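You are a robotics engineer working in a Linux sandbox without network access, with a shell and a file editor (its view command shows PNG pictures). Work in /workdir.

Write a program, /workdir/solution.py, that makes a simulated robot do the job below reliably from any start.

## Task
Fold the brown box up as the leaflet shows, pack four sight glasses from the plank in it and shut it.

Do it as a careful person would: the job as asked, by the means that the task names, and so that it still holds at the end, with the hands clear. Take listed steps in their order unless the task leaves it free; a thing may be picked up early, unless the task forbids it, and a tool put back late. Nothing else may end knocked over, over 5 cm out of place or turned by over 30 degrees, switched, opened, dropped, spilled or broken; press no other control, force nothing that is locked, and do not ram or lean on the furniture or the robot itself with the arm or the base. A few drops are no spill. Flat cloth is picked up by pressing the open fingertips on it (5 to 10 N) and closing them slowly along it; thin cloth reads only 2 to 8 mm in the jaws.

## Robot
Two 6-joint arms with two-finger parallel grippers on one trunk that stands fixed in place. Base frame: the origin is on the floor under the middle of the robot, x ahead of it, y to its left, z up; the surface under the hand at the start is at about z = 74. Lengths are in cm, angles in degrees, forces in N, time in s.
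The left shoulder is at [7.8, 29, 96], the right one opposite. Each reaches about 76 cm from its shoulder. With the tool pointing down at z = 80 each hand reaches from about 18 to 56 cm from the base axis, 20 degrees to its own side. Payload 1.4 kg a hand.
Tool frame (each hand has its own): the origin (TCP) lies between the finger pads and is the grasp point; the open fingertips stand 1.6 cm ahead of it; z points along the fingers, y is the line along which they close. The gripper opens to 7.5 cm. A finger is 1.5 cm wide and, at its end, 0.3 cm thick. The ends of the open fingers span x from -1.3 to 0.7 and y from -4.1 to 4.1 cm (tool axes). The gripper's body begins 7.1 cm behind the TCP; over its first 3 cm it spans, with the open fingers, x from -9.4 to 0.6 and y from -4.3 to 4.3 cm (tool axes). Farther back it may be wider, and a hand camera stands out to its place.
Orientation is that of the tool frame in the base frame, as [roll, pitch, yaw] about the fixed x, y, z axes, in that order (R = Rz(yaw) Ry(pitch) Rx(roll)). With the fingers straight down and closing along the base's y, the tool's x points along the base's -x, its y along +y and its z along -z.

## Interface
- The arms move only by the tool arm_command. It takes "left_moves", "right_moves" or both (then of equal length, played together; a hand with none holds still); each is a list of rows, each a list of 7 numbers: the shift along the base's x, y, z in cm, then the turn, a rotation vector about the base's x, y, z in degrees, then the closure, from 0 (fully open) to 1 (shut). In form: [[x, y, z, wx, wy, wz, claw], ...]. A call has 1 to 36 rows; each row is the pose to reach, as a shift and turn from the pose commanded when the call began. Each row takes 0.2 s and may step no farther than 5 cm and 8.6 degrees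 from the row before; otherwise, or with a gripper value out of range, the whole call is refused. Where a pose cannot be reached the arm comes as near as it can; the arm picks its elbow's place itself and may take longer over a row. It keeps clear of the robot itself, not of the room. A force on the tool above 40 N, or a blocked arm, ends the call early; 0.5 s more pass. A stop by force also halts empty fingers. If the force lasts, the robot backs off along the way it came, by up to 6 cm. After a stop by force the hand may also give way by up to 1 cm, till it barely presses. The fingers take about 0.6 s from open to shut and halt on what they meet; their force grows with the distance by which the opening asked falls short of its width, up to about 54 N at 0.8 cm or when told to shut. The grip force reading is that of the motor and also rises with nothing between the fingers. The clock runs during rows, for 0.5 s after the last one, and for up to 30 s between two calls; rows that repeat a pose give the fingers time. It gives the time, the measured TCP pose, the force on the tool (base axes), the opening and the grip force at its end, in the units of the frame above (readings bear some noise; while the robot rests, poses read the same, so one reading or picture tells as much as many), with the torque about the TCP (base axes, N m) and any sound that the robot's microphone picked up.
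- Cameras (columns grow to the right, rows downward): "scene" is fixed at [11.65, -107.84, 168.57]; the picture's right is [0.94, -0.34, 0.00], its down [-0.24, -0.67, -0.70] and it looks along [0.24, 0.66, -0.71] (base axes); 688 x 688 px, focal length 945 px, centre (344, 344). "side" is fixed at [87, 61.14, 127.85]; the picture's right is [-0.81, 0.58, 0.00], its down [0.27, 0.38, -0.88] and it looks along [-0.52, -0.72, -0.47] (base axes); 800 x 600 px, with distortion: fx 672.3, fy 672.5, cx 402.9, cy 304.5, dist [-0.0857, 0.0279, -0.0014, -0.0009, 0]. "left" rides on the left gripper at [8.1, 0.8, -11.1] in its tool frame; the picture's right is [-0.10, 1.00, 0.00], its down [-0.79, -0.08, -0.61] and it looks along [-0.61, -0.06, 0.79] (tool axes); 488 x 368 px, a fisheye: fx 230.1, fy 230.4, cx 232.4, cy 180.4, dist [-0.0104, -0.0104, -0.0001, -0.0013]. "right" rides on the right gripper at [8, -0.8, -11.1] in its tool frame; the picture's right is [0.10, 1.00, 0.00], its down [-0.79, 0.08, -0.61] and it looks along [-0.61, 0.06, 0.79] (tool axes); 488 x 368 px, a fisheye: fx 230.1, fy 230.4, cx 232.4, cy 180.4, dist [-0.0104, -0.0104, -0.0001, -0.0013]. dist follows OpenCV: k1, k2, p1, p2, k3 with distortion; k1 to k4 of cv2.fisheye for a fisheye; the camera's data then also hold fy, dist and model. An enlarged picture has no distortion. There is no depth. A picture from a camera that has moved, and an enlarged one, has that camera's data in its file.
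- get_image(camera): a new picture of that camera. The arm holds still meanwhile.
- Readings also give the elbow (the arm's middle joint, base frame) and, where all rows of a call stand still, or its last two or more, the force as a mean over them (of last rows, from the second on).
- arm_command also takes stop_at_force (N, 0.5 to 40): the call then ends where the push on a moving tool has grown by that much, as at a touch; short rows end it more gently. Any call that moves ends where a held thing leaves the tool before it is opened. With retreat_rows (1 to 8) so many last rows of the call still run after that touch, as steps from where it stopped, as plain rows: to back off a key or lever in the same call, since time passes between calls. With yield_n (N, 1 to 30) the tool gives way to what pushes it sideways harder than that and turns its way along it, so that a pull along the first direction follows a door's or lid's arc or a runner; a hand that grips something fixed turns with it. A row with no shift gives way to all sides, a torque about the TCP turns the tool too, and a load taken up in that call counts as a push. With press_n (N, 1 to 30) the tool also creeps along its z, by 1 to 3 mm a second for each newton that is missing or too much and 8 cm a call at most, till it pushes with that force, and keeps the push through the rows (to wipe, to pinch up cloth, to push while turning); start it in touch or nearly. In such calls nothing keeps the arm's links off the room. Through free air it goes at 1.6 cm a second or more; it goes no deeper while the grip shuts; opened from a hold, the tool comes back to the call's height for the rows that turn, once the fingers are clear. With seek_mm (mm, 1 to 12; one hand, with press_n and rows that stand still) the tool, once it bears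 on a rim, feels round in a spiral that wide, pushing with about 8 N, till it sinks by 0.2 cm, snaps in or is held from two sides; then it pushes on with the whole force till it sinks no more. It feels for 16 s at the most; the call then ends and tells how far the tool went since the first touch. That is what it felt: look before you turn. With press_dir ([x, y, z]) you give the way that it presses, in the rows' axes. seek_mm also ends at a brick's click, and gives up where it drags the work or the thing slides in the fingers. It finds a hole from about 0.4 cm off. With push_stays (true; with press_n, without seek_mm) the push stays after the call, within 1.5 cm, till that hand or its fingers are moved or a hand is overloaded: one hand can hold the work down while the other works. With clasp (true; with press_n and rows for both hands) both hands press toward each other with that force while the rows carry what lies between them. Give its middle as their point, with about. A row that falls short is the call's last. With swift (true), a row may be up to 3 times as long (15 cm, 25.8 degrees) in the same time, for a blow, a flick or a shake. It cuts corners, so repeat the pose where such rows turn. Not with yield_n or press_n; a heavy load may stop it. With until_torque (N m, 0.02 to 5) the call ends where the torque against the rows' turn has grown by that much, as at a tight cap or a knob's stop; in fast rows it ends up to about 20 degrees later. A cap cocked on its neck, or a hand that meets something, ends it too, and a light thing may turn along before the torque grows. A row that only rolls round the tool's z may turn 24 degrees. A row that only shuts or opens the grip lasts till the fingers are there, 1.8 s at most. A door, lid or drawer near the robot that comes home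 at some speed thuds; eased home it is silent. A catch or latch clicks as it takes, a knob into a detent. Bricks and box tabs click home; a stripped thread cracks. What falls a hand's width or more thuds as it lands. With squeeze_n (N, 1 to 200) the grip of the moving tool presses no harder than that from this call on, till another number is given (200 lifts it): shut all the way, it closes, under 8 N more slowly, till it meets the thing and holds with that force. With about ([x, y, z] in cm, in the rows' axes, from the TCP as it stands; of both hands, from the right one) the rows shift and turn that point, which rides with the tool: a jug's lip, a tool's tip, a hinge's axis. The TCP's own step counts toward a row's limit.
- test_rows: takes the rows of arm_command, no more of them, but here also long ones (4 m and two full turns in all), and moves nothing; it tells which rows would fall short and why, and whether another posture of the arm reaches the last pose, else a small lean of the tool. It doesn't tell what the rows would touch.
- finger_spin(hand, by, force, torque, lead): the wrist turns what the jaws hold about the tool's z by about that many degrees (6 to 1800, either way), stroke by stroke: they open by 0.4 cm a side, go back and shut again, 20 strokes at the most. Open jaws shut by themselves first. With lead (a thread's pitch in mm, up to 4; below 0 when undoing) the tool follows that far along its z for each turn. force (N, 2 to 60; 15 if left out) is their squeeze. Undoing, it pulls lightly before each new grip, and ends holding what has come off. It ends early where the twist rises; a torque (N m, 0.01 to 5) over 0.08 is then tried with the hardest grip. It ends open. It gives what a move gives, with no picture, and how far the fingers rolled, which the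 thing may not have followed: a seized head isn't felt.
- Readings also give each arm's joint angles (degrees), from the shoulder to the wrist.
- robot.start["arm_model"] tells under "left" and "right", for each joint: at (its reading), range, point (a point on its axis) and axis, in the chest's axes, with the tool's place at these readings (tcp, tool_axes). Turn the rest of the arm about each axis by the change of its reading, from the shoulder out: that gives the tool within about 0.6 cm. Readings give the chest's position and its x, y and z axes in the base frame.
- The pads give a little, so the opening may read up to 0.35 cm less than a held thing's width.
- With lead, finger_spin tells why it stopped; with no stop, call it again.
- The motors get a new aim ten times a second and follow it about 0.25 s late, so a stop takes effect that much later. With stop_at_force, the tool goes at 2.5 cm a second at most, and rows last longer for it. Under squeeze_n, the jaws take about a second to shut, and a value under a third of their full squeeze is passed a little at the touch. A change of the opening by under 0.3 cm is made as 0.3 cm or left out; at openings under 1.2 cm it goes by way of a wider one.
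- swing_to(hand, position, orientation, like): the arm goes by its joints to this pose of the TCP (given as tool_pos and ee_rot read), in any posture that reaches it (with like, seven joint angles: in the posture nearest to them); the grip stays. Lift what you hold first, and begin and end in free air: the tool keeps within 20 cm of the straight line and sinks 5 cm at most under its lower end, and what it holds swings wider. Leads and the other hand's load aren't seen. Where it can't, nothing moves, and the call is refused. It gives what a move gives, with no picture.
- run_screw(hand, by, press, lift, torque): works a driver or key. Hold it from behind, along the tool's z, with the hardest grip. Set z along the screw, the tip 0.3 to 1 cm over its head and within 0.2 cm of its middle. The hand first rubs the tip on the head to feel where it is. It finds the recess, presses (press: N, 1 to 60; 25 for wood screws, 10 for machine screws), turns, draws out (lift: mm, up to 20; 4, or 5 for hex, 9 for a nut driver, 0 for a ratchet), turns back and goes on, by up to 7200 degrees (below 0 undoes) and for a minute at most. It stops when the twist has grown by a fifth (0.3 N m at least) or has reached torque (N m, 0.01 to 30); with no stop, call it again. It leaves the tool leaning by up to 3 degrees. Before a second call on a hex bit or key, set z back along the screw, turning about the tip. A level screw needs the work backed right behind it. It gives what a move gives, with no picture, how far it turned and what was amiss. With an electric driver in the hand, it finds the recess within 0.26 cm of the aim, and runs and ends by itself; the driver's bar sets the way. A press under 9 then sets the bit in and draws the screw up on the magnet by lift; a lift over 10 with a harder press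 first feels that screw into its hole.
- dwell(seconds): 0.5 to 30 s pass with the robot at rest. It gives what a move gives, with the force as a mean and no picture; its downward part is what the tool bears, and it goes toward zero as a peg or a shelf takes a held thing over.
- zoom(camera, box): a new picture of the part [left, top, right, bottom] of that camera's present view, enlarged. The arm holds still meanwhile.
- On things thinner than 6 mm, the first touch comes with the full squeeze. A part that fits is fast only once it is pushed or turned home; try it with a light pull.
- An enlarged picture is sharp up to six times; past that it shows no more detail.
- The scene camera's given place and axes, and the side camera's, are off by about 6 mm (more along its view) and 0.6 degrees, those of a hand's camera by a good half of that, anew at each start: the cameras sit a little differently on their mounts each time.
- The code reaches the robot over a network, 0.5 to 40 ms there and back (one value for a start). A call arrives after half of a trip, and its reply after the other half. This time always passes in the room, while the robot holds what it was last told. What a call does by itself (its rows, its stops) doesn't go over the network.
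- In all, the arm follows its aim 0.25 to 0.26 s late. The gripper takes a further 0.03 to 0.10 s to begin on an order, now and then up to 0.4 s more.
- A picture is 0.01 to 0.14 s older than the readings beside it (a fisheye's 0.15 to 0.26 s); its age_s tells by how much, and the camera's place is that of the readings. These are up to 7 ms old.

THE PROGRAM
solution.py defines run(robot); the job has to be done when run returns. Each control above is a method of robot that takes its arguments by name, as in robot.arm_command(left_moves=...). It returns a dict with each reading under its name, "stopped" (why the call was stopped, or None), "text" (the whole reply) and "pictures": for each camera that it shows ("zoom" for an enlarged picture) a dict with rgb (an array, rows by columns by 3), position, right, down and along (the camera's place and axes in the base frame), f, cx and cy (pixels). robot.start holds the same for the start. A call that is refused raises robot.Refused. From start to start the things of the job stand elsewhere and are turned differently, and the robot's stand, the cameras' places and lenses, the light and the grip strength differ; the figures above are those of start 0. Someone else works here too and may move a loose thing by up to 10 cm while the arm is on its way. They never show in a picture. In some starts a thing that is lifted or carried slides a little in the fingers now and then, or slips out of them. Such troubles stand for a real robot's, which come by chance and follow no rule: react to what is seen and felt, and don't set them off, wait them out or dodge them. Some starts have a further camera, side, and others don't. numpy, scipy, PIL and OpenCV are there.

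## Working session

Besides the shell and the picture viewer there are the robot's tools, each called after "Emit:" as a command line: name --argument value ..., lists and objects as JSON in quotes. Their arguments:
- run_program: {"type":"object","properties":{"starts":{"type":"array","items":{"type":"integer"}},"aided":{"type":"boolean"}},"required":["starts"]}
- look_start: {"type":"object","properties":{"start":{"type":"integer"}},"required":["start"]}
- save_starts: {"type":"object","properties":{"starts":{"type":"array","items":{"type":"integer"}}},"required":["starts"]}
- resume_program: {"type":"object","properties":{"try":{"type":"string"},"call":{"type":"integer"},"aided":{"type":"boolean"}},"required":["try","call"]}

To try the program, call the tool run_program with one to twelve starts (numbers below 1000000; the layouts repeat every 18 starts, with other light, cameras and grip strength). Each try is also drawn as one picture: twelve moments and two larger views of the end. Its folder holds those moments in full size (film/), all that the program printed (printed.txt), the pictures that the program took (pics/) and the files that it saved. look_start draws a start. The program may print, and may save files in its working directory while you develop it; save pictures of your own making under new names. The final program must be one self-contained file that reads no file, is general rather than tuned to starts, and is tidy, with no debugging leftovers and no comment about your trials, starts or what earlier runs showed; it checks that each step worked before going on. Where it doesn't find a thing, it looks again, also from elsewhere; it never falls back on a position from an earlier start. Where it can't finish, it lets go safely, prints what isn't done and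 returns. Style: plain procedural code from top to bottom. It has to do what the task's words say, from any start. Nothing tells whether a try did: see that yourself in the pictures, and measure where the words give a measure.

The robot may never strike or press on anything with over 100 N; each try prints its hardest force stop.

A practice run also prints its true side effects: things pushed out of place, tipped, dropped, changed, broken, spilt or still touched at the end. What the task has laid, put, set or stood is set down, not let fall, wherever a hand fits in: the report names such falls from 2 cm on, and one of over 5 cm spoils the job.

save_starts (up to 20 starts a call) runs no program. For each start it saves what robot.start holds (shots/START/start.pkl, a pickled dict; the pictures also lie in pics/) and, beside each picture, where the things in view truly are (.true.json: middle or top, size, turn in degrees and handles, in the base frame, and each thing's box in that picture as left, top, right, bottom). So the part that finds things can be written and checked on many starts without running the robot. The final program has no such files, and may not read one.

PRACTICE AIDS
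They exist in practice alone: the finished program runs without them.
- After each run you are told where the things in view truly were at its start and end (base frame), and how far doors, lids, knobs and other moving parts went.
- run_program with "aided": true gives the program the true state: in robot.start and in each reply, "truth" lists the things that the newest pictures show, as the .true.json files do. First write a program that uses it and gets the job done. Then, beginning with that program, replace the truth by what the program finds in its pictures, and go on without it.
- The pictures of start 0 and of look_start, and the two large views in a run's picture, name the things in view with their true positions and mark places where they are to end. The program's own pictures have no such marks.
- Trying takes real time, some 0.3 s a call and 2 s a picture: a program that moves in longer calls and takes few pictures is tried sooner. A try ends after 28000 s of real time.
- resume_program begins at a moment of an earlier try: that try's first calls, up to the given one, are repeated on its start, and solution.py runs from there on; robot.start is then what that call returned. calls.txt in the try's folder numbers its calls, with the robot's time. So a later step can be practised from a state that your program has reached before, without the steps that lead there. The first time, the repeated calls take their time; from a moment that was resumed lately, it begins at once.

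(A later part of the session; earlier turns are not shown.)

Emit:
run_program --starts '[54,56,57,59,60,61,62,65,67,68,70,71]' --aided true

```text
start 54: the program ran to its end; ended at 1303 s after 977 calls; force stops 4, the hardest at 40 N; side effects: none; picture: runs/104_start54/film.png
truly, at the start (base frame, cm): brown box middle [38.5, -18.0, 74.1], turned 163.0 degrees; sight glass middle [34.0, 21.6, 75.8], turned 170.0 degrees; brown box inside top [38.5, -18.2, 74.3], turned 163.0 degrees; sight glass middle [34.0, 13.6, 75.8], turned 130.0 degrees; sight glass middle [33.9, 29.6, 75.8], turned -150.0 degrees; sight glass middle [34.0, 5.6, 75.8], turned 90.0 degrees; plank middle [34.0, 17.6, 74.4], turned 0.0 degrees; brown box right front ear middle [32.0, -4.4, 74.1], turned to -0.0 degrees (shut 90.0, open 0.0); brown box right side middle [28.7, -14.9, 74.1], turned to 0.0 degrees (shut 90.0, open 0.0); brown box inner wall middle [43.3, -3.0, 74.1], turned to 0.0 degrees (shut 90.0, open 0.0); brown box wall top middle [42.5, -5.3, 74.1], turned to -0.0 degrees (shut 90.0, open 0.0); brown box front wall middle [41.8, -7.7, 74.1], turned to -0.0 degrees (shut 90.0, open 0.0); brown box right back ear middle [25.5, -25.2, 74.1], turned to 0.0 degrees (shut 90.0, open 0.0); brown box back wall middle [35.3, -28.3, 74.1], turned to -0.0 degrees (shut 90.0, open 0.0); brown box left front ear middle [51.7, -10.6, 74.1], turned to -0.0 degrees (shut 90.0, open 0.0); brown box left side middle [48.4, -21.1, 74.1], turned to 0.0 degrees (shut 90.0, open 0.0)
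truly, at the end (base frame, cm): brown box middle [38.3, -10.8, 74.1], turned 168.0 degrees; plank middle [34.0, 17.6, 74.4], turned 0.0 degrees; brown box back wall middle [36.5, -19.4, 76.3], turned to 87.3 degrees (shut 90.0, open 0.0); brown box wall top middle [40.0, -2.6, 78.5], turned to 86.8 degrees (shut 90.0, open 0.0); brown box lid middle [38.2, -11.5, 78.1], turned to 95.0 degrees (shut 90.0, open 0.0); brown box right lid wing middle [30.8, -9.8, 76.5], turned to 95.2 degrees (shut 90.0, open 0.0); brown box front wall middle [40.0, -2.3, 76.3], turned to 89.3 degrees (shut 90.0, open 0.0); brown box right side middle [30.3, -9.2, 76.3], turned to 89.6 degrees (shut 90.0, open 0.0); brown box inner wall middle [39.9, -3.0, 76.4], turned to 92.2 degrees (shut 90.0, open 0.0); brown box left side middle [46.3, -12.5, 76.3], turned to 89.6 degrees (shut 90.0, open 0.0); white plug middle [49.6, -46.5, 74.6], turned -90.0 degrees; duster middle [59.8, 26.9, 76.0], its own corners [[48.0, 27.4, 74.1], [60.1, 32.8, 74.1], [71.0, 18.9, 76.5], [67.8, 28.3, 75.8]], 21% lying open; white plug middle [49.6, -49.5, 74.6], turned -90.0 degrees; red plug middle [49.8, -52.5, 74.6], turned -90.0 degrees; red plug middle [49.8, -55.5, 74.6], turned -90.0 degrees; orange plug middle [49.8, -58.5, 74.6], turned -90.0 degrees
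truly, parts that move: brown box right front ear turns from 90 (shut) to 0 (open) degrees: -0 at the start, -4.3 to 159.1 on the way, 89.5 at the end; brown box right side turns from 90 (shut) to 0 (open) degrees: 0 at the start, 0 to 138.3 on the way, 89.6 at the end; brown box inner wall turns from 90 (shut) to 0 (open) degrees: 0 at the start, 0 to 110.4 on the way, 92.2 at the end; brown box wall top turns from 90 (shut) to 0 (open) degrees: -0 at the start, -0.1 to 92.2 on the way, 86.8 at the end; brown box front wall turns from 90 (shut) to 0 (open) degrees: -0 at the start, -0 to 91.2 on the way, 89.3 at the end; brown box right back ear turns from 90 (shut) to 0 (open) degrees: 0 at the start, -3.7 to 167.7 on the way, 89.4 at the end; brown box back wall turns from 90 (shut) to 0 (open) degrees: -0 at the start, -0.8 to 90.6 on the way, 87.3 at the end; brown box left front ear turns from 90 (shut) to 0 (open) degrees: -0 at the start, -10.8 to 172 on the way, 89.8 at the end

start 56: the program ran to its end; ended at 1073 s after 759 calls; force stops 0; side effects: none; picture: runs/104_start56/film.png
truly, at the start (base frame, cm): brown box middle [44.3, -15.9, 74.1], turned -171.0 degrees; sight glass middle [32.2, 11.9, 75.8], turned -4.0 degrees; brown box inside top [44.3, -16.1, 74.3], turned -171.0 degrees; sight glass middle [48.2, 10.9, 75.8], turned 76.0 degrees; sight glass middle [40.2, 11.4, 75.8], turned 36.0 degrees; sight glass middle [56.2, 10.3, 75.8], turned 116.0 degrees; brown box right front ear middle [32.3, -6.7, 74.1], turned to -0.0 degrees (shut 90.0, open 0.0); brown box right side middle [34.1, -17.6, 74.1], turned to 0.0 degrees (shut 90.0, open 0.0); brown box front wall middle [42.5, -5.2, 74.1], turned to -0.0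 degrees (shut 90.0, open 0.0); brown box wall top middle [42.1, -2.8, 74.1], turned to -0.0 degrees (shut 90.0, open 0.0); brown box inner wall middle [41.7, -0.4, 74.1], turned to 0.0 degrees (shut 90.0, open 0.0); brown box right back ear middle [35.8, -28.2, 74.1], turned to 0.0 degrees (shut 90.0, open 0.0); plank middle [44.2, 11.1, 74.4], turned -94.0 degrees; brown box back wall middle [46.0, -26.6, 74.1], turned to -0.0 degrees (shut 90.0, open 0.0); brown box left front ear middle [52.7, -3.4, 74.1], turned to -0.0 degrees (shut 90.0, open 0.0); brown box left side middle [54.5, -14.3, 74.1], turned to 0.0 degrees (shut 90.0, open 0.0)
truly, at the end (base frame, cm): brown box middle [37.0, -10.6, 74.1], turned 169.0 degrees; brown box back wall middle [35.3, -19.2, 76.3], turned to 87.7 degrees (shut 90.0, open 0.0); plank middle [44.2, 11.1, 74.4], turned -94.0 degrees; brown box wall top middle [38.6, -2.4, 78.5], turned to 83.0 degrees (shut 90.0, open 0.0); brown box right front ear middle [33.3, -1.4, 76.3], turned to 89.5 degrees (shut 90.0, open 0.0); brown box lid middle [36.8, -11.3, 78.1], turned to 94.7 degrees (shut 90.0, open 0.0); brown box front wall middle [38.7, -2.1, 76.3], turned to 89.4 degrees (shut 90.0, open 0.0); brown box inner wall middle [38.6, -2.8, 76.4], turned to 96.0 degrees (shut 90.0, open 0.0); brown box right lid wing middle [29.5, -9.6, 76.5], turned to 96.0 degrees (shut 90.0, open 0.0); brown box right side middle [29.0, -9.0, 76.3], turned to 89.5 degrees (shut 90.0, open 0.0); brown box left side middle [45.0, -12.2, 76.3], turned to 89.5 degrees (shut 90.0, open 0.0); duster middle [64.8, 21.9, 76.0], its own corners [[53.0, 22.4, 74.1], [65.1, 27.8, 74.1], [76.0, 13.9, 76.5], [72.8, 23.3, 75.8]], 21% lying open; white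 plug middle [54.6, -51.5, 74.6], turned -90.0 degrees; white plug middle [54.6, -54.5, 74.6], turned -90.0 degrees; red plug middle [54.8, -57.5, 74.6], turned -90.0 degrees
truly, parts that move: brown box right front ear turns from 90 (shut) to 0 (open) degrees: -0 at the start, -0.6 to 167 on the way, 89.5 at the end; brown box right side turns from 90 (shut) to 0 (open) degrees: 0 at the start, 0 to 132.8 on the way, 89.5 at the end; brown box front wall turns from 90 (shut) to 0 (open) degrees: -0 at the start, -0.1 to 90.9 on the way, 89.4 at the end; brown box wall top turns from 90 (shut) to 0 (open) degrees: -0 at the start, -0.1 to 89.7 on the way, 83 at the end; brown box inner wall turns from 90 (shut) to 0 (open) degrees: 0 at the start, 0 to 122.2 on the way, 96 at the end; brown box right back ear turns from 90 (shut) to 0 (open) degrees: 0 at the start, -0.1 to 166.9 on the way, 90.1 at the end; brown box back wall turns from 90 (shut) to 0 (open) degrees: -0 at the start, -3.7 to 90.7 on the way, 87.7 at the end; brown box left front ear turns from 90 (shut) to 0 (open) degrees: -0 at the start, -0.3 to 171.9 on the way, 89.5 at the end

start 57: the program ran to its end; ended at 913 s after 681 calls; force stops 1, the hardest at 40 N; side effects: none; picture: runs/104_start57/film.png
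truly, at the start (base frame, cm): brown box middle [39.5, -18.9, 74.1], turned 171.0 degrees; sight glass middle [50.7, 9.3, 75.8], turned 118.0 degrees; brown box inside top [39.5, -19.0, 74.3], turned 171.0 degrees; sight glass middle [34.7, 9.8, 75.8], turned 38.0 degrees; sight glass middle [26.7, 10.0, 75.8], turned -2.0 degrees; sight glass middle [42.7, 9.6, 75.8], turned 78.0 degrees; plank middle [38.7, 9.7, 74.4], turned -92.0 degrees; brown box right side middle [29.4, -17.2, 74.1], turned to 0.0 degrees (shut 90.0, open 0.0); brown box right front ear middle [31.2, -6.3, 74.1], turned to -0.0 degrees (shut 90.0, open 0.0); brown box inner wall middle [42.1, -3.3, 74.1], turned to 0.0 degrees (shut 90.0, open 0.0); brown box wall top middle [41.7, -5.7, 74.1], turned to -0.0 degrees (shut 90.0, open 0.0); brown box front wall middle [41.3, -8.2, 74.1], turned to -0.0 degrees (shut 90.0, open 0.0); brown box right back ear middle [27.6, -27.8, 74.1], turned to 0.0 degrees (shut 90.0, open 0.0); brown box back wall middle [37.8, -29.5, 74.1], turned to -0.0 degrees (shut 90.0, open 0.0); brown box left side middle [49.7, -20.5, 74.1], turned to 0.0 degrees (shut 90.0, open 0.0); brown box left front ear middle [51.5, -9.7, 74.1], turned to -0.0 degrees (shut 90.0, open 0.0)
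truly, at the end (base frame, cm): brown box middle [37.9, -18.3, 74.1], turned 178.0 degrees; sight glass middle [50.7, 9.3, 75.8], turned 118.0 degrees; brown box inside top [37.9, -18.4, 74.3], turned 178.0 degrees; sight glass middle [34.7, 9.8, 75.8], turned 38.0 degrees; sight glass middle [26.7, 10.0, 75.8], turned -2.0 degrees; sight glass middle [42.7, 9.6, 75.8], turned 78.0 degrees; brown box left back ear middle [43.8, -26.8, 76.6], turned to 88.2 degrees (shut 90.0, open 0.0); brown box left side middle [46.4, -18.5, 76.3], turned to 81.1 degrees (shut 90.0, open 0.0); brown box wall top middle [38.2, -6.7, 77.7], turned to 42.3 degrees (shut 90.0, open 0.0); brown box inner wall middle [38.2, -8.6, 79.0], turned to 62.6 degrees (shut 90.0, open 0.0); brown box back wall middle [37.6, -29.1, 74.2], turned to 0.7 degrees (shut 90.0, open 0.0); brown box right front ear middle [32.0, -9.7, 77.0], turned to 89.0 degrees (shut 90.0, open 0.0); brown box front wall middle [38.2, -8.1, 75.7], turned to 47.5 degrees (shut 90.0, open 0.0); plank middle [38.7, 9.7, 74.4], turned -92.0 degrees; brown box left front ear middle [43.9, -10.1, 76.7], turned to 89.2 degrees (shut 90.0, open 0.0); brown box right back ear middle [31.2, -26.5, 76.9], turned to 87.1 degrees (shut 90.0, open 0.0)
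truly, parts that move: brown box right side turns from 90 (shut) to 0 (open) degrees: 0 at the start, 0 to 136.8 on the way, 92.4 at the end; brown box right front ear turns from 90 (shut) to 0 (open) degrees: -0 at the start, -2.7 to 166.7 on the way, 89 at the end; brown box inner wall turns from 90 (shut) to 0 (open) degrees: 0 at the start, -0.1 to 113 on the way, 62.6 at the end; brown box wall top turns from 90 (shut) to 0 (open) degrees: -0 at the start, -0.1 to 83.8 on the way, 42.3 at the end; brown box front wall turns from 90 (shut) to 0 (open) degrees: -0 at the start, -0 to 91.5 on the way, 47.5 at the end; brown box right back ear turns from 90 (shut) to 0 (open) degrees: 0 at the start, -2.1 to 167.3 on the way, 87.1 at the end; brown box back wall turns from 90 (shut) to 0 (open) degrees: -0 at the start, -4.7 to 14.7 on the way, 0.7 at the end; brown box left side turns from 90 (shut) to 0 (open) degrees: 0 at the start, 0 to 140.7 on the way, 81.1 at the end
TROUBLE gave up

start 59: the program ran to its end; ended at 1228 s after 930 calls; force stops 0; side effects: none; picture: runs/104_start59/film.png
truly, at the start (base frame, cm): brown box middle [34.1, -11.3, 74.1], turned 148.0 degrees; sight glass middle [38.9, 15.9, 75.8], turned 80.0 degrees; brown box inside top [34.1, -11.4, 74.3], turned 148.0 degrees; sight glass middle [22.9, 15.8, 75.8], turned 0.0 degrees; sight glass middle [30.9, 15.9, 75.8], turned 40.0 degrees; sight glass middle [46.9, 16.0, 75.8], turned 120.0 degrees; brown box right side middle [25.4, -5.9, 74.1], turned to 0.0 degrees (shut 90.0, open 0.0); brown box front wall middle [39.8, -2.1, 74.1], turned to -0.0 degrees (shut 90.0, open 0.0); plank middle [34.9, 15.9, 74.4], turned -90.0 degrees; brown box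 right front ear middle [31.1, 3.5, 74.1], turned to -0.0 degrees (shut 90.0, open 0.0); brown box wall top middle [41.1, 0.0, 74.1], turned to -0.0 degrees (shut 90.0, open 0.0); brown box back wall middle [28.5, -20.5, 74.1], turned to -0.0 degrees (shut 90.0, open 0.0); brown box left side middle [42.9, -16.7, 74.1], turned to 0.0 degrees (shut 90.0, open 0.0); brown box inner wall middle [42.4, 2.1, 74.1], turned to 0.0 degrees (shut 90.0, open 0.0); brown box right back ear middle [19.7, -15.1, 74.1], turned to 0.0 degrees (shut 90.0, open 0.0); brown box left front ear middle [48.7, -7.3, 74.1], turned to -0.0 degrees (shut 90.0, open 0.0)
truly, at the end (base frame, cm): brown box middle [37.2, -9.5, 74.1], turned 165.0 degrees; sight glass middle [39.2, -12.9, 75.3], turned 37.0 degrees; brown box inside top [37.1, -9.6, 74.3], turned 165.0 degrees; sight glass middle [33.1, -11.2, 75.3], turned 75.0 degrees; sight glass middle [40.4, -7.0, 75.3], turned 45.0 degrees; sight glass middle [22.7, 15.8, 75.8], turned 1.0 degrees; plank middle [34.9, 15.9, 74.4], turned -90.0 degrees; brown box lid flap middle [30.4, -35.5, 85.4], turned to 55.7 degrees (shut 90.0, open 0.0); brown box left lid wing middle [39.6, -29.9, 81.1], turned to 95.4 degrees (shut 90.0, open 0.0); brown box lid middle [32.2, -28.6, 79.6], turned to 14.0 degrees (shut 90.0, open 0.0); brown box right lid wing middle [24.9, -26.1, 81.1], turned to 92.0 degrees (shut 90.0, open 0.0); brown box wall top middle [39.3, -1.4, 78.5], turned to 80.1 degrees (shut 90.0, open 0.0); brown box front wall middle [39.4, -1.1, 76.3], turned to 89.4 degrees (shut 90.0, open 0.0); brown box inner wall middle [39.2, -1.7, 76.4], turned to 98.8 degrees (shut 90.0, open 0.0); brown box right side middle [29.2,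 -7.4, 76.3], turned to 88.7 degrees (shut 90.0, open 0.0); brown box left back ear middle [40.6, -19.2, 76.3], turned to 84.6 degrees (shut 90.0, open 0.0)
truly, parts that move: brown box right side turns from 90 (shut) to 0 (open) degrees: 0 at the start, 0 to 141.4 on the way, 88.7 at the end; brown box front wall turns from 90 (shut) to 0 (open) degrees: -0 at the start, -0.1 to 91 on the way, 89.4 at the end; brown box right front ear turns from 90 (shut) to 0 (open) degrees: -0 at the start, -14.8 to 165 on the way, 89.5 at the end; brown box wall top turns from 90 (shut) to 0 (open) degrees: -0 at the start, -0.1 to 98 on the way, 80.1 at the end; brown box back wall turns from 90 (shut) to 0 (open) degrees: -0 at the start, -1.4 to 24.9 on the way, 16.8 at the end; brown box left side turns from 90 (shut) to 0 (open) degrees: 0 at the start, 0 to 137.3 on the way, 88.9 at the end; brown box inner wall turns from 90 (shut) to 0 (open) degrees: 0 at the start, 0 to 109.7 on the way, 98.8 at the end; brown box right back ear turns from 90 (shut) to 0 (open) degrees: 0 at the start, -15.7 to 162.4 on the way, 85 at the end
TROUBLE gave up

start 60: the program ran to its end; ended at 1367 s after 992 calls; force stops 0; side effects: none; picture: runs/104_start60/film.png
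truly, at the start (base frame, cm): brown box middle [45.3, -13.4, 74.1], turned -148.0 degrees; sight glass middle [47.6, 14.6, 75.8], turned 76.0 degrees; brown box inside top [45.4, -13.5, 74.3], turned -148.0 degrees; sight glass middle [39.6, 15.2, 75.8], turned 36.0 degrees; sight glass middle [55.6, 14.0, 75.8], turned 116.0 degrees; sight glass middle [31.7, 15.8, 75.8], turned -4.0 degrees; brown box right front ear middle [30.7, -9.6, 74.1], turned to -0.0 degrees (shut 90.0, open 0.0); brown box right side middle [36.6, -18.9, 74.1], turned to 0.0 degrees (shut 90.0, open 0.0); brown box front wall middle [39.5, -4.2, 74.1], turned to -0.0 degrees (shut 90.0, open 0.0); brown box wall top middle [38.2, -2.1, 74.1], turned to -0.0 degrees (shut 90.0, open 0.0); brown box inner wall middle [36.9, 0.0, 74.1], turned to 0.0 degrees (shut 90.0, open 0.0); brown box left front ear middle [48.1, 1.5, 74.1], turned to -0.0 degrees (shut 90.0, open 0.0); brown box right back ear middle [42.4, -28.0, 74.1], turned to 0.0 degrees (shut 90.0, open 0.0); brown box left side middle [54.0, -7.9, 74.1], turned to 0.0 degrees (shut 90.0, open 0.0); brown box back wall middle [51.1, -22.5, 74.1], turned to -0.0 degrees (shut 90.0, open 0.0); plank middle [43.6, 14.9, 74.4], turned -94.0 degrees
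truly, at the end (base frame, cm): brown box middle [37.5, -10.0, 74.1], turned 171.0 degrees; brown box inside top [37.4, -10.1, 74.3], turned 171.0 degrees; brown box back wall middle [36.0, -18.6, 76.3], turned to 87.3 degrees (shut 90.0, open 0.0); plank middle [43.6, 14.9, 74.4], turned -94.0 degrees; brown box lid middle [37.3, -10.7, 78.1], turned to 94.9 degrees (shut 90.0, open 0.0); brown box wall top middle [38.8, -1.7, 78.5], turned to 87.1 degrees (shut 90.0, open 0.0); brown box front wall middle [38.8, -1.4, 76.3], turned to 89.3 degrees (shut 90.0, open 0.0); brown box inner wall middle [38.7, -2.1, 76.4], turned to 92.0 degrees (shut 90.0, open 0.0); brown box right lid wing middle [29.9, -9.2, 76.5], turned to 95.8 degrees (shut 90.0, open 0.0); brown box right side middle [29.4, -8.7, 76.3], turned to 89.5 degrees (shut 90.0, open 0.0); brown box left side middle [45.5, -11.3, 76.3], turned to 89.6 degrees (shut 90.0, open 0.0); white plug middle [54.6, -46.5, 74.6], turned -90.0 degrees; white plug middle [54.6, -49.5, 74.6], turned -90.0 degrees; duster middle [64.8, 26.9, 76.0], its own corners [[53.0, 27.4, 74.1], [65.1, 32.8, 74.1], [76.0, 18.9, 76.5], [72.8, 28.3, 75.8]], 21% lying open; red plug middle [54.8, -52.5, 74.6], turned -90.0 degrees; red plug middle [54.8, -55.5, 74.6], turned -90.0 degrees
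truly, parts that move: brown box right front ear turns from 90 (shut) to 0 (open) degrees: -0 at the start, -0.4 to 166.6 on the way, 89.5 at the end; brown box right side turns from 90 (shut) to 0 (open) degrees: 0 at the start, 0 to 134.2 on the way, 89.5 at the end; brown box front wall turns from 90 (shut) to 0 (open) degrees: -0 at the start, -0.1 to 91.2 on the way, 89.3 at the end; brown box wall top turns from 90 (shut) to 0 (open) degrees: -0 at the start, -0.3 to 94.1 on the way, 87.1 at the end; brown box inner wall turns from 90 (shut) to 0 (open) degrees: 0 at the start, 0 to 111.9 on the way, 92 at the end; brown box left front ear turns from 90 (shut) to 0 (open) degrees: -0 at the start, -26.7 to 163.7 on the way, 89.5 at the end; brown box right back ear turns from 90 (shut) to 0 (open) degrees: 0 at the start, -1.3 to 166.6 on the way, 89.3 at the end; brown box left side turns from 90 (shut) to 0 (open) degrees: 0 at the start, 0 to 145.6 on the way, 89.6 at the end

start 61: the program ran to its end; ended at 1252 s after 923 calls; force stops 0; side effects: none; picture: runs/104_start61/film.png
truly, at the start (base frame, cm): brown box middle [33.7, -23.3, 74.1], turned 150.0 degrees; sight glass middle [45.6, 5.4, 75.8], turned 116.0 degrees; brown box inside top [33.6, -23.5, 74.3], turned 150.0 degrees; sight glass middle [29.6, 6.7, 75.8], turned 36.0 degrees; sight glass middle [21.6, 7.3, 75.8], turned -4.0 degrees; sight glass middle [37.6, 6.1, 75.8], turned 76.0 degrees; plank middle [33.6, 6.4, 74.4], turned -94.0 degrees; brown box right side middle [24.7, -18.2, 74.1], turned to 0.0 degrees (shut 90.0, open 0.0); brown box right front ear middle [30.3, -8.6, 74.1], turned to -0.0 degrees (shut 90.0, open 0.0); brown box front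 wall middle [39.1, -13.9, 74.1], turned to -0.0 degrees (shut 90.0, open 0.0); brown box wall top middle [40.3, -11.8, 74.1], turned to -0.0 degrees (shut 90.0, open 0.0); brown box inner wall middle [41.6, -9.7, 74.1], turned to 0.0 degrees (shut 90.0, open 0.0); duster middle [54.8, 16.9, 76.0], its own corners [[43.0, 17.4, 74.1], [55.1, 22.8, 74.1], [66.0, 8.9, 76.5], [62.8, 18.3, 75.8]], 21% lying open; brown box right back ear middle [19.4, -27.5, 74.1], turned to 0.0 degrees (shut 90.0, open 0.0); brown box back wall middle [28.3, -32.7, 74.1], turned to -0.0 degrees (shut 90.0, open 0.0); brown box left side middle [42.6, -28.5, 74.1], turned to 0.0 degrees (shut 90.0, open 0.0)
truly, at the end (base frame, cm): brown box back wall middle [36.6, -19.0, 76.3], turned to 87.2 degrees (shut 90.0, open 0.0); plank middle [33.6, 6.4, 74.4], turned -94.0 degrees; brown box wall top middle [39.0, -2.1, 78.5], turned to 89.6 degrees (shut 90.0, open 0.0); brown box lid middle [37.7, -11.1, 78.1], turned to 95.0 degrees (shut 90.0, open 0.0); brown box right lid wing middle [30.3, -9.8, 76.5], turned to 95.2 degrees (shut 90.0, open 0.0); brown box front wall middle [39.1, -1.8, 76.3], turned to 89.3 degrees (shut 90.0, open 0.0); brown box right side middle [29.8, -9.2, 76.3], turned to 89.6 degrees (shut 90.0, open 0.0); brown box inner wall middle [39.0, -2.5, 76.3], turned to 89.5 degrees (shut 90.0, open 0.0); duster middle [54.8, 16.9, 76.0], its own corners [[43.0, 17.4, 74.1], [55.1, 22.8, 74.1], [66.0, 8.9, 76.5], [62.8, 18.3, 75.8]], 21% lying open; brown box left side middle [45.9, -11.5, 76.3], turned to 90.0 degrees (shut 90.0, open 0.0); white plug middle [44.6, -56.5, 74.6], turned -90.0 degrees; white plug middle [44.6, -59.5, 74.6], turned -90.0 degrees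; red plug middle [44.8, -62.5, 74.6], turned -90.0 degrees; leaflet middle [69.2, -30.0, 87.3], turned -81.0 degrees; white lead middle [54.8, -58.0, 74.3]; red plug middle [44.8, -65.5, 74.6], turned -90.0 degrees
truly, parts that move: brown box right side turns from 90 (shut) to 0 (open) degrees: 0 at the start, 0 to 144.1 on the way, 89.6 at the end; brown box right front ear turns from 90 (shut) to 0 (open) degrees: -0 at the start, -22.6 to 166.1 on the way, 89.5 at the end; brown box front wall turns from 90 (shut) to 0 (open) degrees: -0 at the start, -0.1 to 90.8 on the way, 89.3 at the end; brown box wall top turns from 90 (shut) to 0 (open) degrees: -0 at the start, -0.1 to 98.2 on the way, 89.6 at the end; brown box inner wall turns from 90 (shut) to 0 (open) degrees: 0 at the start, 0 to 110.9 on the way, 89.5 at the end; brown box right back ear turns from 90 (shut) to 0 (open) degrees: 0 at the start, -22.5 to 166.2 on the way, 89.4 at the end; brown box back wall turns from 90 (shut) to 0 (open) degrees: -0 at the start, -1.3 to 90.6 on the way, 87.2 at the end; brown box left side turns from 90 (shut) to 0 (open) degrees: 0 at the start, 0 to 143.1 on the way, 90 at the end

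start 62: the program ran to its end; ended at 1270 s after 930 calls; force stops 1, the hardest at 40 N; side effects: none; picture: runs/104_start62/film.png
truly, at the start (base frame, cm): brown box middle [37.8, -13.1, 74.1], turned 167.0 degrees; sight glass middle [49.0, 15.3, 75.8], turned 76.0 degrees; brown box inside top [37.8, -13.3, 74.3], turned 167.0 degrees; sight glass middle [41.0, 15.8, 75.8], turned 36.0 degrees; sight glass middle [33.0, 16.3, 75.8], turned -4.0 degrees; sight glass middle [57.0, 14.8, 75.8], turned 116.0 degrees; brown box right side middle [27.8, -10.7, 74.1], turned to 0.0 degrees (shut 90.0, open 0.0); brown box right front ear middle [30.4, 0.0, 74.1], turned to -0.0 degrees (shut 90.0, open 0.0); brown box front wall middle [40.3, -2.6, 74.1], turned to -0.0 degrees (shut 90.0, open 0.0); brown box wall top middle [40.9, -0.2, 74.1], turned to -0.0 degrees (shut 90.0, open 0.0); brown box inner wall middle [41.5, 2.2, 74.1], turned to 0.0 degrees (shut 90.0, open 0.0); brown box right back ear middle [25.3, -21.2, 74.1], turned to 0.0 degrees (shut 90.0, open 0.0); brown box back wall middle [35.3, -23.7, 74.1], turned to -0.0 degrees (shut 90.0, open 0.0); brown box left side middle [47.9, -15.5, 74.1], turned to 0.0 degrees (shut 90.0, open 0.0); brown box left front ear middle [50.4, -4.8, 74.1], turned to -0.0 degrees (shut 90.0, open 0.0); brown box left back ear middle [45.3, -26.0, 74.1], turned to 0.0 degrees (shut 90.0, open 0.0)
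truly, at the end (base frame, cm): brown box middle [38.2, -12.0, 74.1], turned 170.0 degrees; brown box back wall middle [36.6, -20.7, 76.3], turned to 87.3 degrees (shut 90.0, open 0.0); plank middle [45.0, 15.5, 74.4], turned -94.0 degrees; brown box lid middle [38.0, -12.7, 78.1], turned to 95.0 degrees (shut 90.0, open 0.0); brown box wall top middle [39.6, -3.8, 78.5], turned to 85.6 degrees (shut 90.0, open 0.0); brown box front wall middle [39.7, -3.5, 76.3], turned to 89.3 degrees (shut 90.0, open 0.0); brown box inner wall middle [39.6, -4.2, 76.4], turned to 93.5 degrees (shut 90.0, open 0.0); brown box right lid wing middle [30.7, -11.2, 76.5], turned to 95.7 degrees (shut 90.0, open 0.0); brown box right side middle [30.1, -10.6, 76.3], turned to 89.8 degrees (shut 90.0, open 0.0); brown box left side middle [46.2, -13.5, 76.3], turned to 89.5 degrees (shut 90.0, open 0.0); white plug middle [54.6, -46.5, 74.6], turned -90.0 degrees; white plug middle [54.6, -49.5, 74.6], turned -90.0 degrees; red plug middle [54.8, -52.5, 74.6], turned -90.0 degrees; duster middle [64.8, 26.9, 76.0], its own corners [[53.0, 27.4, 74.1], [65.1, 32.8, 74.1], [76.0, 18.9, 76.5], [72.8, 28.3, 75.8]], 21% lying open; red plug middle [54.8, -55.5, 74.6], turned -90.0 degrees; orange plug middle [54.8, -58.5, 74.6], turned -90.0 degrees
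truly, parts that move: brown box right side turns from 90 (shut) to 0 (open) degrees: 0 at the start, 0 to 146.5 on the way, 89.8 at the end; brown box right front ear turns from 90 (shut) to 0 (open) degrees: -0 at the start, -27.9 to 166.3 on the way, 89.5 at the end; brown box front wall turns from 90 (shut) to 0 (open) degrees: -0 at the start, -0 to 91 on the way, 89.3 at the end; brown box wall top turns from 90 (shut) to 0 (open) degrees: -0 at the start, -0.1 to 97 on the way, 85.6 at the end; brown box inner wall turns from 90 (shut) to 0 (open) degrees: 0 at the start, 0 to 111 on the way, 93.5 at the end; brown box right back ear turns from 90 (shut) to 0 (open) degrees: 0 at the start, -27.9 to 167.1 on the way, 89.5 at the end; brown box back wall turns from 90 (shut) to 0 (open) degrees: -0 at the start, -1.9 to 90.6 on the way, 87.3 at the end; brown box left side turns from 90 (shut) to 0 (open) degrees: 0 at the start, 0 to 140.3 on the way, 89.5 at the end

start 65: the program ran to its end; ended at 1319 s after 993 calls; force stops 1, the hardest at 40 N; side effects: none; picture: runs/104_start65/film.png
truly, at the start (base frame, cm): brown box middle [35.3, -22.6, 74.1], turned -173.0 degrees; sight glass middle [43.1, 5.1, 75.8], turned 74.0 degrees; brown box inside top [35.3, -22.7, 74.3], turned -173.0 degrees; sight glass middle [51.0, 4.2, 75.8], turned 114.0 degrees; sight glass middle [27.2, 6.8, 75.8], turned -6.0 degrees; sight glass middle [35.1, 5.9, 75.8], turned 34.0 degrees; brown box front wall middle [34.0, -11.8, 74.1], turned to -0.0 degrees (shut 90.0, open 0.0); brown box wall top middle [33.7, -9.3, 74.1], turned to -0.0 degrees (shut 90.0, open 0.0); brown box inner wall middle [33.4, -6.9, 74.1], turned to 0.0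 degrees (shut 90.0, open 0.0); brown box left front ear middle [44.2, -10.4, 74.1], turned to -0.0 degrees (shut 90.0, open 0.0); plank middle [39.1, 5.5, 74.4], turned -96.0 degrees; brown box left side middle [45.5, -21.4, 74.1], turned to 0.0 degrees (shut 90.0, open 0.0); brown box right front ear middle [23.8, -12.8, 74.1], turned to -0.0 degrees (shut 90.0, open 0.0); brown box right side middle [25.0, -23.8, 74.1], turned to 0.0 degrees (shut 90.0, open 0.0); brown box back wall middle [36.5, -33.3, 74.1], turned to -0.0 degrees (shut 90.0, open 0.0); brown box left back ear middle [46.7, -32.1, 74.1], turned to 0.0 degrees (shut 90.0, open 0.0)
truly, at the end (base frame, cm): brown box middle [36.7, -10.5, 74.1], turned 171.0 degrees; brown box inside top [36.7, -10.7, 74.3], turned 171.0 degrees; brown box back wall middle [35.3, -19.2, 76.3], turned to 87.4 degrees (shut 90.0, open 0.0); plank middle [39.1, 5.5, 74.4], turned -96.0 degrees; brown box lid middle [36.6, -11.2, 78.1], turned to 94.9 degrees (shut 90.0, open 0.0); brown box wall top middle [38.1, -2.3, 78.5], turned to 86.4 degrees (shut 90.0, open 0.0); brown box front wall middle [38.1, -1.9, 76.3], turned to 89.3 degrees (shut 90.0, open 0.0); brown box right lid wing middle [29.2, -9.8, 76.5], turned to 96.6 degrees (shut 90.0, open 0.0); brown box inner wall middle [38.0, -2.6, 76.4], turned to 92.6 degrees (shut 90.0, open 0.0); brown box right side middle [28.7, -9.2, 76.3], turned to 89.5 degrees (shut 90.0, open 0.0); brown box left lid wing middle [44.2, -12.2, 76.5], turned to 90.3 degrees (shut 90.0, open 0.0); brown box left side middle [44.8, -11.8, 76.3], turned to 89.5 degrees (shut 90.0, open 0.0); duster middle [59.8, 16.9, 76.0], its own corners [[48.0, 17.4, 74.1], [60.1, 22.8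, 74.1], [71.0, 8.9, 76.5], [67.8, 18.3, 75.8]], 21% lying open; white plug middle [49.6, -56.5, 74.6], turned -90.0 degrees; white plug middle [49.6, -59.5, 74.6], turned -90.0 degrees
truly, parts that move: brown box front wall turns from 90 (shut) to 0 (open) degrees: -0 at the start, -0 to 91.5 on the way, 89.3 at the end; brown box wall top turns from 90 (shut) to 0 (open) degrees: -0 at the start, -0.1 to 92.3 on the way, 86.4 at the end; brown box inner wall turns from 90 (shut) to 0 (open) degrees: 0 at the start, -0.1 to 111.1 on the way, 92.6 at the end; brown box left front ear turns from 90 (shut) to 0 (open) degrees: -0 at the start, -8.3 to 171.7 on the way, 89.5 at the end; brown box left side turns from 90 (shut) to 0 (open) degrees: 0 at the start, 0 to 140.7 on the way, 89.5 at the end; brown box right front ear turns from 90 (shut) to 0 (open) degrees: -0 at the start, -8.7 to 165.4 on the way, 89.5 at the end; brown box right side turns from 90 (shut) to 0 (open) degrees: 0 at the start, 0 to 138.5 on the way, 89.5 at the end; brown box back wall turns from 90 (shut) to 0 (open) degrees: -0 at the start, -1.9 to 90.6 on the way, 87.4 at the end

start 67: the program ran to its end; ended at 1106 s after 820 calls; force stops 1, the hardest at 40 N; side effects: none; picture: runs/104_start67/film.png
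truly, at the start (base frame, cm): brown box middle [46.6, -21.6, 74.1], turned 161.0 degrees; sight glass middle [60.7, 2.9, 75.8], turned 115.0 degrees; brown box inside top [46.5, -21.8, 74.3], turned 161.0 degrees; sight glass middle [36.8, 5.1, 75.8], turned -5.0 degrees; sight glass middle [44.7, 4.4, 75.8], turned 35.0 degrees; sight glass middle [52.7, 3.6, 75.8], turned 75.0 degrees; brown box right back ear middle [33.4, -28.5, 74.1], turned to 0.0 degrees (shut 90.0, open 0.0); brown box right side middle [36.8, -18.3, 74.1], turned to 0.0 degrees (shut 90.0, open 0.0); brown box back wall middle [43.1, -31.9, 74.1], turned to -0.0 degrees (shut 90.0, open 0.0); brown box right lid wing middle [30.8, -38.9, 74.1], turned to 0.0 degrees (shut 90.0, open 0.0); brown box right front ear middle [40.3, -7.9, 74.1], turned to -0.0 degrees (shut 90.0, open 0.0); brown box lid middle [39.8, -41.6, 74.1], turned to 0.0 degrees (shut 90.0, open 0.0); brown box front wall middle [50.0, -11.4, 74.1], turned to -0.0 degrees (shut 90.0, open 0.0); brown box wall top middle [50.8, -9.0, 74.1], turned to 0.0 degrees (shut 90.0, open 0.0); brown box left back ear middle [52.9, -35.1, 74.1], turned to 0.0 degrees (shut 90.0, open 0.0); brown box left side middle [56.3, -24.9, 74.1], turned to 0.0 degrees (shut 90.0, open 0.0)
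truly, at the end (base frame, cm): brown box middle [40.1, -18.6, 74.1], turned 174.0 degrees; sight glass middle [60.7, 2.9, 75.8], turned 115.0 degrees; brown box inside top [40.1, -18.7, 74.3], turned 174.0 degrees; sight glass middle [36.8, 5.1, 75.8], turned -5.0 degrees; sight glass middle [44.7, 4.4, 75.8], turned 35.0 degrees; sight glass middle [52.7, 3.6, 75.8], turned 75.0 degrees; brown box right back ear middle [32.4, -27.8, 76.6], turned to 48.5 degrees (shut 90.0, open 0.0); brown box right lid wing middle [28.7, -39.0, 74.4], turned to 0.1 degrees (shut 90.0, open 0.0); brown box lid middle [38.1, -39.6, 74.4], turned to -1.2 degrees (shut 90.0, open 0.0); brown box inner wall middle [41.0, -8.9, 79.9], turned to 35.9 degrees (shut 90.0, open 0.0); brown box back wall middle [39.1, -29.3, 74.2], turned to 1.8 degrees (shut 90.0, open 0.0); brown box wall top middle [41.2, -7.5, 78.0], turned to 42.3 degrees (shut 90.0, open 0.0); plank middle [48.7, 4.0, 74.4], turned -95.0 degrees; brown box left back ear middle [45.9, -29.0, 76.6], turned to 51.2 degrees (shut 90.0, open 0.0); brown box lid flap middle [37.1, -49.4, 74.5], turned to 0.0 degrees (shut 90.0, open 0.0); brown box right front ear middle [35.0, -9.2, 76.8], turned to 79.7 degrees (shut 90.0, open 0.0)
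truly, parts that move: brown box right back ear turns from 90 (shut) to 0 (open) degrees: 0 at the start, -5.5 to 166.7 on the way, 48.5 at the end; brown box right side turns from 90 (shut) to 0 (open) degrees: 0 at the start, 0 to 139 on the way, 78 at the end; brown box back wall turns from 90 (shut) to 0 (open) degrees: -0 at the start, -1.2 to 16.1 on the way, 1.8 at the end; brown box right lid wing turns from 90 (shut) to 0 (open) degrees: 0 at the start, 0 to 0.1 on the way, 0.1 at the end; brown box right front ear turns from 90 (shut) to 0 (open) degrees: -0 at the start, -5.8 to 166.6 on the way, 79.7 at the end; brown box lid turns from 90 (shut) to 0 (open) degrees: 0 at the start, -1.6 to 0.4 on the way, -1.2 at the end; brown box front wall turns from 90 (shut) to 0 (open) degrees: -0 at the start, -0 to 96.3 on the way, 54 at the end; brown box wall top turns from 90 (shut) to 0 (open) degrees: 0 at the start, -0.1 to 97.6 on the way, 42.3 at the end
TROUBLE gave up

start 68: the program ran to its end; ended at 1160 s after 830 calls; force stops 1, the hardest at 40 N; side effects: none; picture: runs/104_start68/film.png
truly, at the start (base frame, cm): brown box middle [40.3, -11.6, 74.1], turned 175.0 degrees; sight glass middle [45.5, 14.7, 75.8], turned 121.0 degrees; brown box inside top [40.3, -11.8, 74.3], turned 175.0 degrees; sight glass middle [21.5, 14.1, 75.8], turned 1.0 degrees; sight glass middle [29.5, 14.3, 75.8], turned 41.0 degrees; sight glass middle [37.5, 14.5, 75.8], turned 81.0 degrees; plank middle [33.5, 14.4, 74.4], turned -89.0 degrees; brown box inner wall middle [41.7, 4.1, 74.1], turned to 0.0 degrees (shut 90.0, open 0.0); brown box right side middle [30.0, -10.7, 74.1], turned to 0.0 degrees (shut 90.0, open 0.0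); brown box wall top middle [41.5, 1.6, 74.1], turned to -0.0 degrees (shut 90.0, open 0.0); brown box right front ear middle [31.1, 0.3, 74.1], turned to -0.0 degrees (shut 90.0, open 0.0); brown box front wall middle [41.3, -0.8, 74.1], turned to -0.0 degrees (shut 90.0, open 0.0); duster middle [54.8, 26.9, 76.0], its own corners [[43.0, 27.4, 74.1], [55.1, 32.8, 74.1], [66.0, 18.9, 76.5], [62.8, 28.3, 75.8]], 21% lying open; brown box right back ear middle [29.1, -21.4, 74.1], turned to 0.0 degrees (shut 90.0, open 0.0); brown box left front ear middle [51.6, -1.6, 74.1], turned to -0.0 degrees (shut 90.0, open 0.0); brown box back wall middle [39.3, -22.4, 74.1], turned to -0.0 degrees (shut 90.0, open 0.0)
truly, at the end (base frame, cm): brown box middle [38.8, -8.9, 74.1], turned 171.0 degrees; plank middle [33.5, 14.4, 74.4], turned -89.0 degrees; brown box back wall middle [37.4, -17.6, 76.3], turned to 87.6 degrees (shut 90.0, open 0.0); brown box lid middle [38.7, -9.6, 78.1], turned to 94.8 degrees (shut 90.0, open 0.0); brown box wall top middle [40.2, -0.7, 78.5], turned to 86.0 degrees (shut 90.0, open 0.0); brown box front wall middle [40.2, -0.4, 76.3], turned to 89.3 degrees (shut 90.0, open 0.0); brown box right lid wing middle [31.3, -8.2, 76.5], turned to 95.2 degrees (shut 90.0, open 0.0); brown box inner wall middle [40.1, -1.1, 76.4], turned to 93.3 degrees (shut 90.0, open 0.0); brown box right side middle [30.8, -7.6, 76.3], turned to 89.5 degrees (shut 90.0, open 0.0); duster middle [54.8, 26.9, 76.0], its own corners [[43.0, 27.4, 74.1], [55.1, 32.8, 74.1], [66.0, 18.9, 76.5], [62.8, 28.3, 75.8]], 21% lying open; brown box left side middle [46.9, -10.3, 76.3], turned to 89.5 degrees (shut 90.0, open 0.0); white plug middle [44.6, -46.5, 74.6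], turned -90.0 degrees; white plug middle [44.6, -49.5, 74.6], turned -90.0 degrees; red plug middle [44.8, -52.5, 74.6], turned -90.0 degrees; leaflet middle [68.2, -22.7, 87.3], turned -101.0 degrees; white lead middle [54.8, -48.0, 74.3]
truly, parts that move: brown box inner wall turns from 90 (shut) to 0 (open) degrees: 0 at the start, 0 to 110.1 on the way, 93.3 at the end; brown box right side turns from 90 (shut) to 0 (open) degrees: 0 at the start, 0 to 144.5 on the way, 89.5 at the end; brown box wall top turns from 90 (shut) to 0 (open) degrees: -0 at the start, -0.1 to 97.6 on the way, 86 at the end; brown box right front ear turns from 90 (shut) to 0 (open) degrees: -0 at the start, -23.8 to 165.7 on the way, 89.5 at the end; brown box front wall turns from 90 (shut) to 0 (open) degrees: -0 at the start, -0.1 to 90.9 on the way, 89.3 at the end; brown box right back ear turns from 90 (shut) to 0 (open) degrees: 0 at the start, -23.7 to 168.7 on the way, 89.7 at the end; brown box left front ear turns from 90 (shut) to 0 (open) degrees: -0 at the start, -2.1 to 168.4 on the way, 89.5 at the end; brown box back wall turns from 90 (shut) to 0 (open) degrees: -0 at the start, -1.6 to 90.6 on the way, 87.6 at the end

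start 70: the program ran to its end; ended at 1215 s after 881 calls; force stops 1, the hardest at 40 N; side effects: none; picture: runs/104_start70/film.png
truly, at the start (base frame, cm): brown box middle [45.3, -26.8, 74.1], turned -167.0 degrees; sight glass middle [38.8, -0.3, 75.8], turned 42.0 degrees; brown box inside top [45.3, -26.9, 74.3], turned -167.0 degrees; sight glass middle [30.8, -0.5, 75.8], turned 2.0 degrees; sight glass middle [46.7, 0.0, 75.8], turned 82.0 degrees; sight glass middle [54.7, 0.2, 75.8], turned 122.0 degrees; brown box right side middle [35.3, -29.1, 74.1], turned to 0.0 degrees (shut 90.0, open 0.0); brown box right front ear middle [32.8, -18.4, 74.1], turned to -0.0 degrees (shut 90.0, open 0.0); brown box right back ear middle [37.8, -39.6, 74.1], turned to 0.0 degrees (shut 90.0, open 0.0); plank middle [42.7, -0.2, 74.4], turned -88.0 degrees; brown box front wall middle [42.8, -16.2, 74.1], turned to -0.0 degrees (shut 90.0, open 0.0); brown box back wall middle [47.8, -37.3, 74.1], turned to -0.0 degrees (shut 90.0, open 0.0); brown box wall top middle [42.3, -13.8, 74.1], turned to -0.0 degrees (shut 90.0, open 0.0); brown box inner wall middle [41.7, -11.4, 74.1], turned to 0.0 degrees (shut 90.0, open 0.0); brown box left side middle [55.4, -24.4, 74.1], turned to 0.0 degrees (shut 90.0, open 0.0); brown box right lid wing middle [41.1, -49.8, 74.1], turned to 0.0 degrees (shut 90.0, open 0.0)
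truly, at the end (base frame, cm): brown box back wall middle [38.6, -23.6, 76.3], turned to 87.7 degrees (shut 90.0, open 0.0); plank middle [42.9, 1.3, 74.4], turned -93.0 degrees; brown box wall top middle [39.0, -6.5, 78.5], turned to 78.2 degrees (shut 90.0, open 0.0); brown box right lid wing middle [31.2, -15.2, 76.5], turned to 95.7 degrees (shut 90.0, open 0.0); brown box lid middle [38.7, -15.6, 78.1], turned to 94.6 degrees (shut 90.0, open 0.0); brown box right side middle [30.6, -14.7, 76.3], turned to 89.5 degrees (shut 90.0, open 0.0); brown box front wall middle [39.0, -6.2, 76.3], turned to 89.5 degrees (shut 90.0, open 0.0); brown box inner wall middle [38.9, -6.9, 76.5], turned to 100.6 degrees (shut 90.0, open 0.0); brown box lid flap middle [38.9, -7.4, 76.1], turned to 85.1 degrees (shut 90.0, open 0.0); brown box left side middle [46.9, -15.1, 76.3], turned to 89.5 degrees (shut 90.0, open 0.0); duster middle [64.8, 11.9, 76.0], its own corners [[53.0, 12.4, 74.1], [65.1, 17.8, 74.1], [76.0, 3.9, 76.5], [72.8, 13.3, 75.8]], 21% lying open; white plug middle [54.6, -61.5, 74.6], turned -90.0 degrees
truly, parts that move: brown box right side turns from 90 (shut) to 0 (open) degrees: 0 at the start, 0 to 136.2 on the way, 89.5 at the end; brown box right front ear turns from 90 (shut) to 0 (open) degrees: -0 at the start, -3.8 to 167.2 on the way, 89.5 at the end; brown box right back ear turns from 90 (shut) to 0 (open) degrees: 0 at the start, -3.2 to 168.5 on the way, 89.4 at the end; brown box front wall turns from 90 (shut) to 0 (open) degrees: -0 at the start, -0.1 to 90.9 on the way, 89.5 at the end; brown box back wall turns from 90 (shut) to 0 (open) degrees: -0 at the start, -2.3 to 90.6 on the way, 87.7 at the end; brown box wall top turns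 from 90 (shut) to 0 (open) degrees: -0 at the start, -0 to 96.5 on the way, 78.2 at the end; brown box inner wall turns from 90 (shut) to 0 (open) degrees: 0 at the start, 0 to 111.1 on the way, 100.6 at the end; brown box left side turns from 90 (shut) to 0 (open) degrees: 0 at the start, 0 to 145.9 on the way, 89.5 at the end

start 71: the program ran to its end; ended at 1334 s after 971 calls; force stops 0; side effects: none; picture: runs/104_start71/film.png
truly, at the start (base frame, cm): brown box middle [52.5, -17.3, 74.1], turned 178.0 degrees; sight glass middle [52.5, 9.5, 75.8], turned 81.0 degrees; brown box inside top [52.5, -17.5, 74.3], turned 178.0 degrees; sight glass middle [36.5, 9.2, 75.8], turned 1.0 degrees; sight glass middle [60.5, 9.7, 75.8], turned 121.0 degrees; sight glass middle [44.5, 9.4, 75.8], turned 41.0 degrees; brown box right side middle [42.2, -17.0, 74.1], turned to 0.0 degrees (shut 90.0, open 0.0); brown box right front ear middle [42.6, -5.9, 74.1], turned to -0.0 degrees (shut 90.0, open 0.0); brown box right back ear middle [41.8, -27.7, 74.1], turned to 0.0 degrees (shut 90.0, open 0.0); plank middle [48.5, 9.5, 74.4], turned -89.0 degrees; brown box front wall middle [52.9, -6.5, 74.1], turned to -0.0 degrees (shut 90.0, open 0.0); brown box back wall middle [52.1, -28.1, 74.1], turned to -0.0 degrees (shut 90.0, open 0.0); brown box right lid wing middle [42.4, -38.4, 74.1], turned to 0.0 degrees (shut 90.0, open 0.0); brown box wall top middle [52.9, -4.0, 74.1], turned to -0.0 degrees (shut 90.0, open 0.0); brown box inner wall middle [53.0, -1.6, 74.1], turned to 0.0 degrees (shut 90.0, open 0.0); brown box lid middle [51.8, -38.4, 74.1], turned to 0.0 degrees (shut 90.0, open 0.0)
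truly, at the end (base frame, cm): brown box middle [40.8, -12.2, 74.1], turned 169.0 degrees; brown box back wall middle [39.1, -20.8, 76.3], turned to 87.3 degrees (shut 90.0, open 0.0); plank middle [48.5, 9.5, 74.4], turned -89.0 degrees; brown box lid middle [40.7, -12.9, 78.1], turned to 95.0 degrees (shut 90.0, open 0.0); brown box wall top middle [42.4, -4.0, 78.5], turned to 86.1 degrees (shut 90.0, open 0.0); brown box right lid wing middle [33.3, -11.2, 76.5], turned to 94.8 degrees (shut 90.0, open 0.0); brown box right side middle [32.8, -10.6, 76.3], turned to 89.6 degrees (shut 90.0, open 0.0); brown box front wall middle [42.4, -3.6, 76.3], turned to 89.3 degrees (shut 90.0, open 0.0); brown box left lid wing middle [48.2, -14.1, 76.5], turned to 91.6 degrees (shut 90.0, open 0.0); brown box inner wall middle [42.3, -4.3, 76.4], turned to 92.9 degrees (shut 90.0, open 0.0); brown box left side middle [48.8, -13.7, 76.3], turned to 89.6 degrees (shut 90.0, open 0.0); duster middle [69.8, 21.9, 76.0], its own corners [[58.0, 22.4, 74.1], [70.1, 27.8, 74.1], [81.0, 13.9, 76.5], [77.8, 23.3, 75.8]], 21% lying open; white plug middle [59.6, -51.5, 74.6], turned -90.0 degrees; white plug middle [59.6, -54.5, 74.6], turned -90.0 degrees; red plug middle [59.8, -57.5, 74.6], turned -90.0 degrees
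truly, parts that move: brown box right side turns from 90 (shut) to 0 (open) degrees: 0 at the start, 0 to 135.9 on the way, 89.6 at the end; brown box right front ear turns from 90 (shut) to 0 (open) degrees: -0 at the start, -3.1 to 166 on the way, 89.5 at the end; brown box right back ear turns from 90 (shut) to 0 (open) degrees: 0 at the start, -2.7 to 167.4 on the way, 89.5 at the end; brown box front wall turns from 90 (shut) to 0 (open) degrees: -0 at the start, -0 to 91 on the way, 89.3 at the end; brown box back wall turns from 90 (shut) to 0 (open) degrees: -0 at the start, -3.1 to 90.6 on the way, 87.3 at the end; brown box right lid wing turns from 90 (shut) to 0 (open) degrees: 0 at the start, -0.5 to 172 on the way, 94.8 at the end; brown box wall top turns from 90 (shut) to 0 (open) degrees: -0 at the start, -0.1 to 96.9 on the way, 86.1 at the end; brown box inner wall turns from 90 (shut) to 0 (open) degrees: 0 at the start, -0.1 to 108.3 on the way, 92.9 at the end
```

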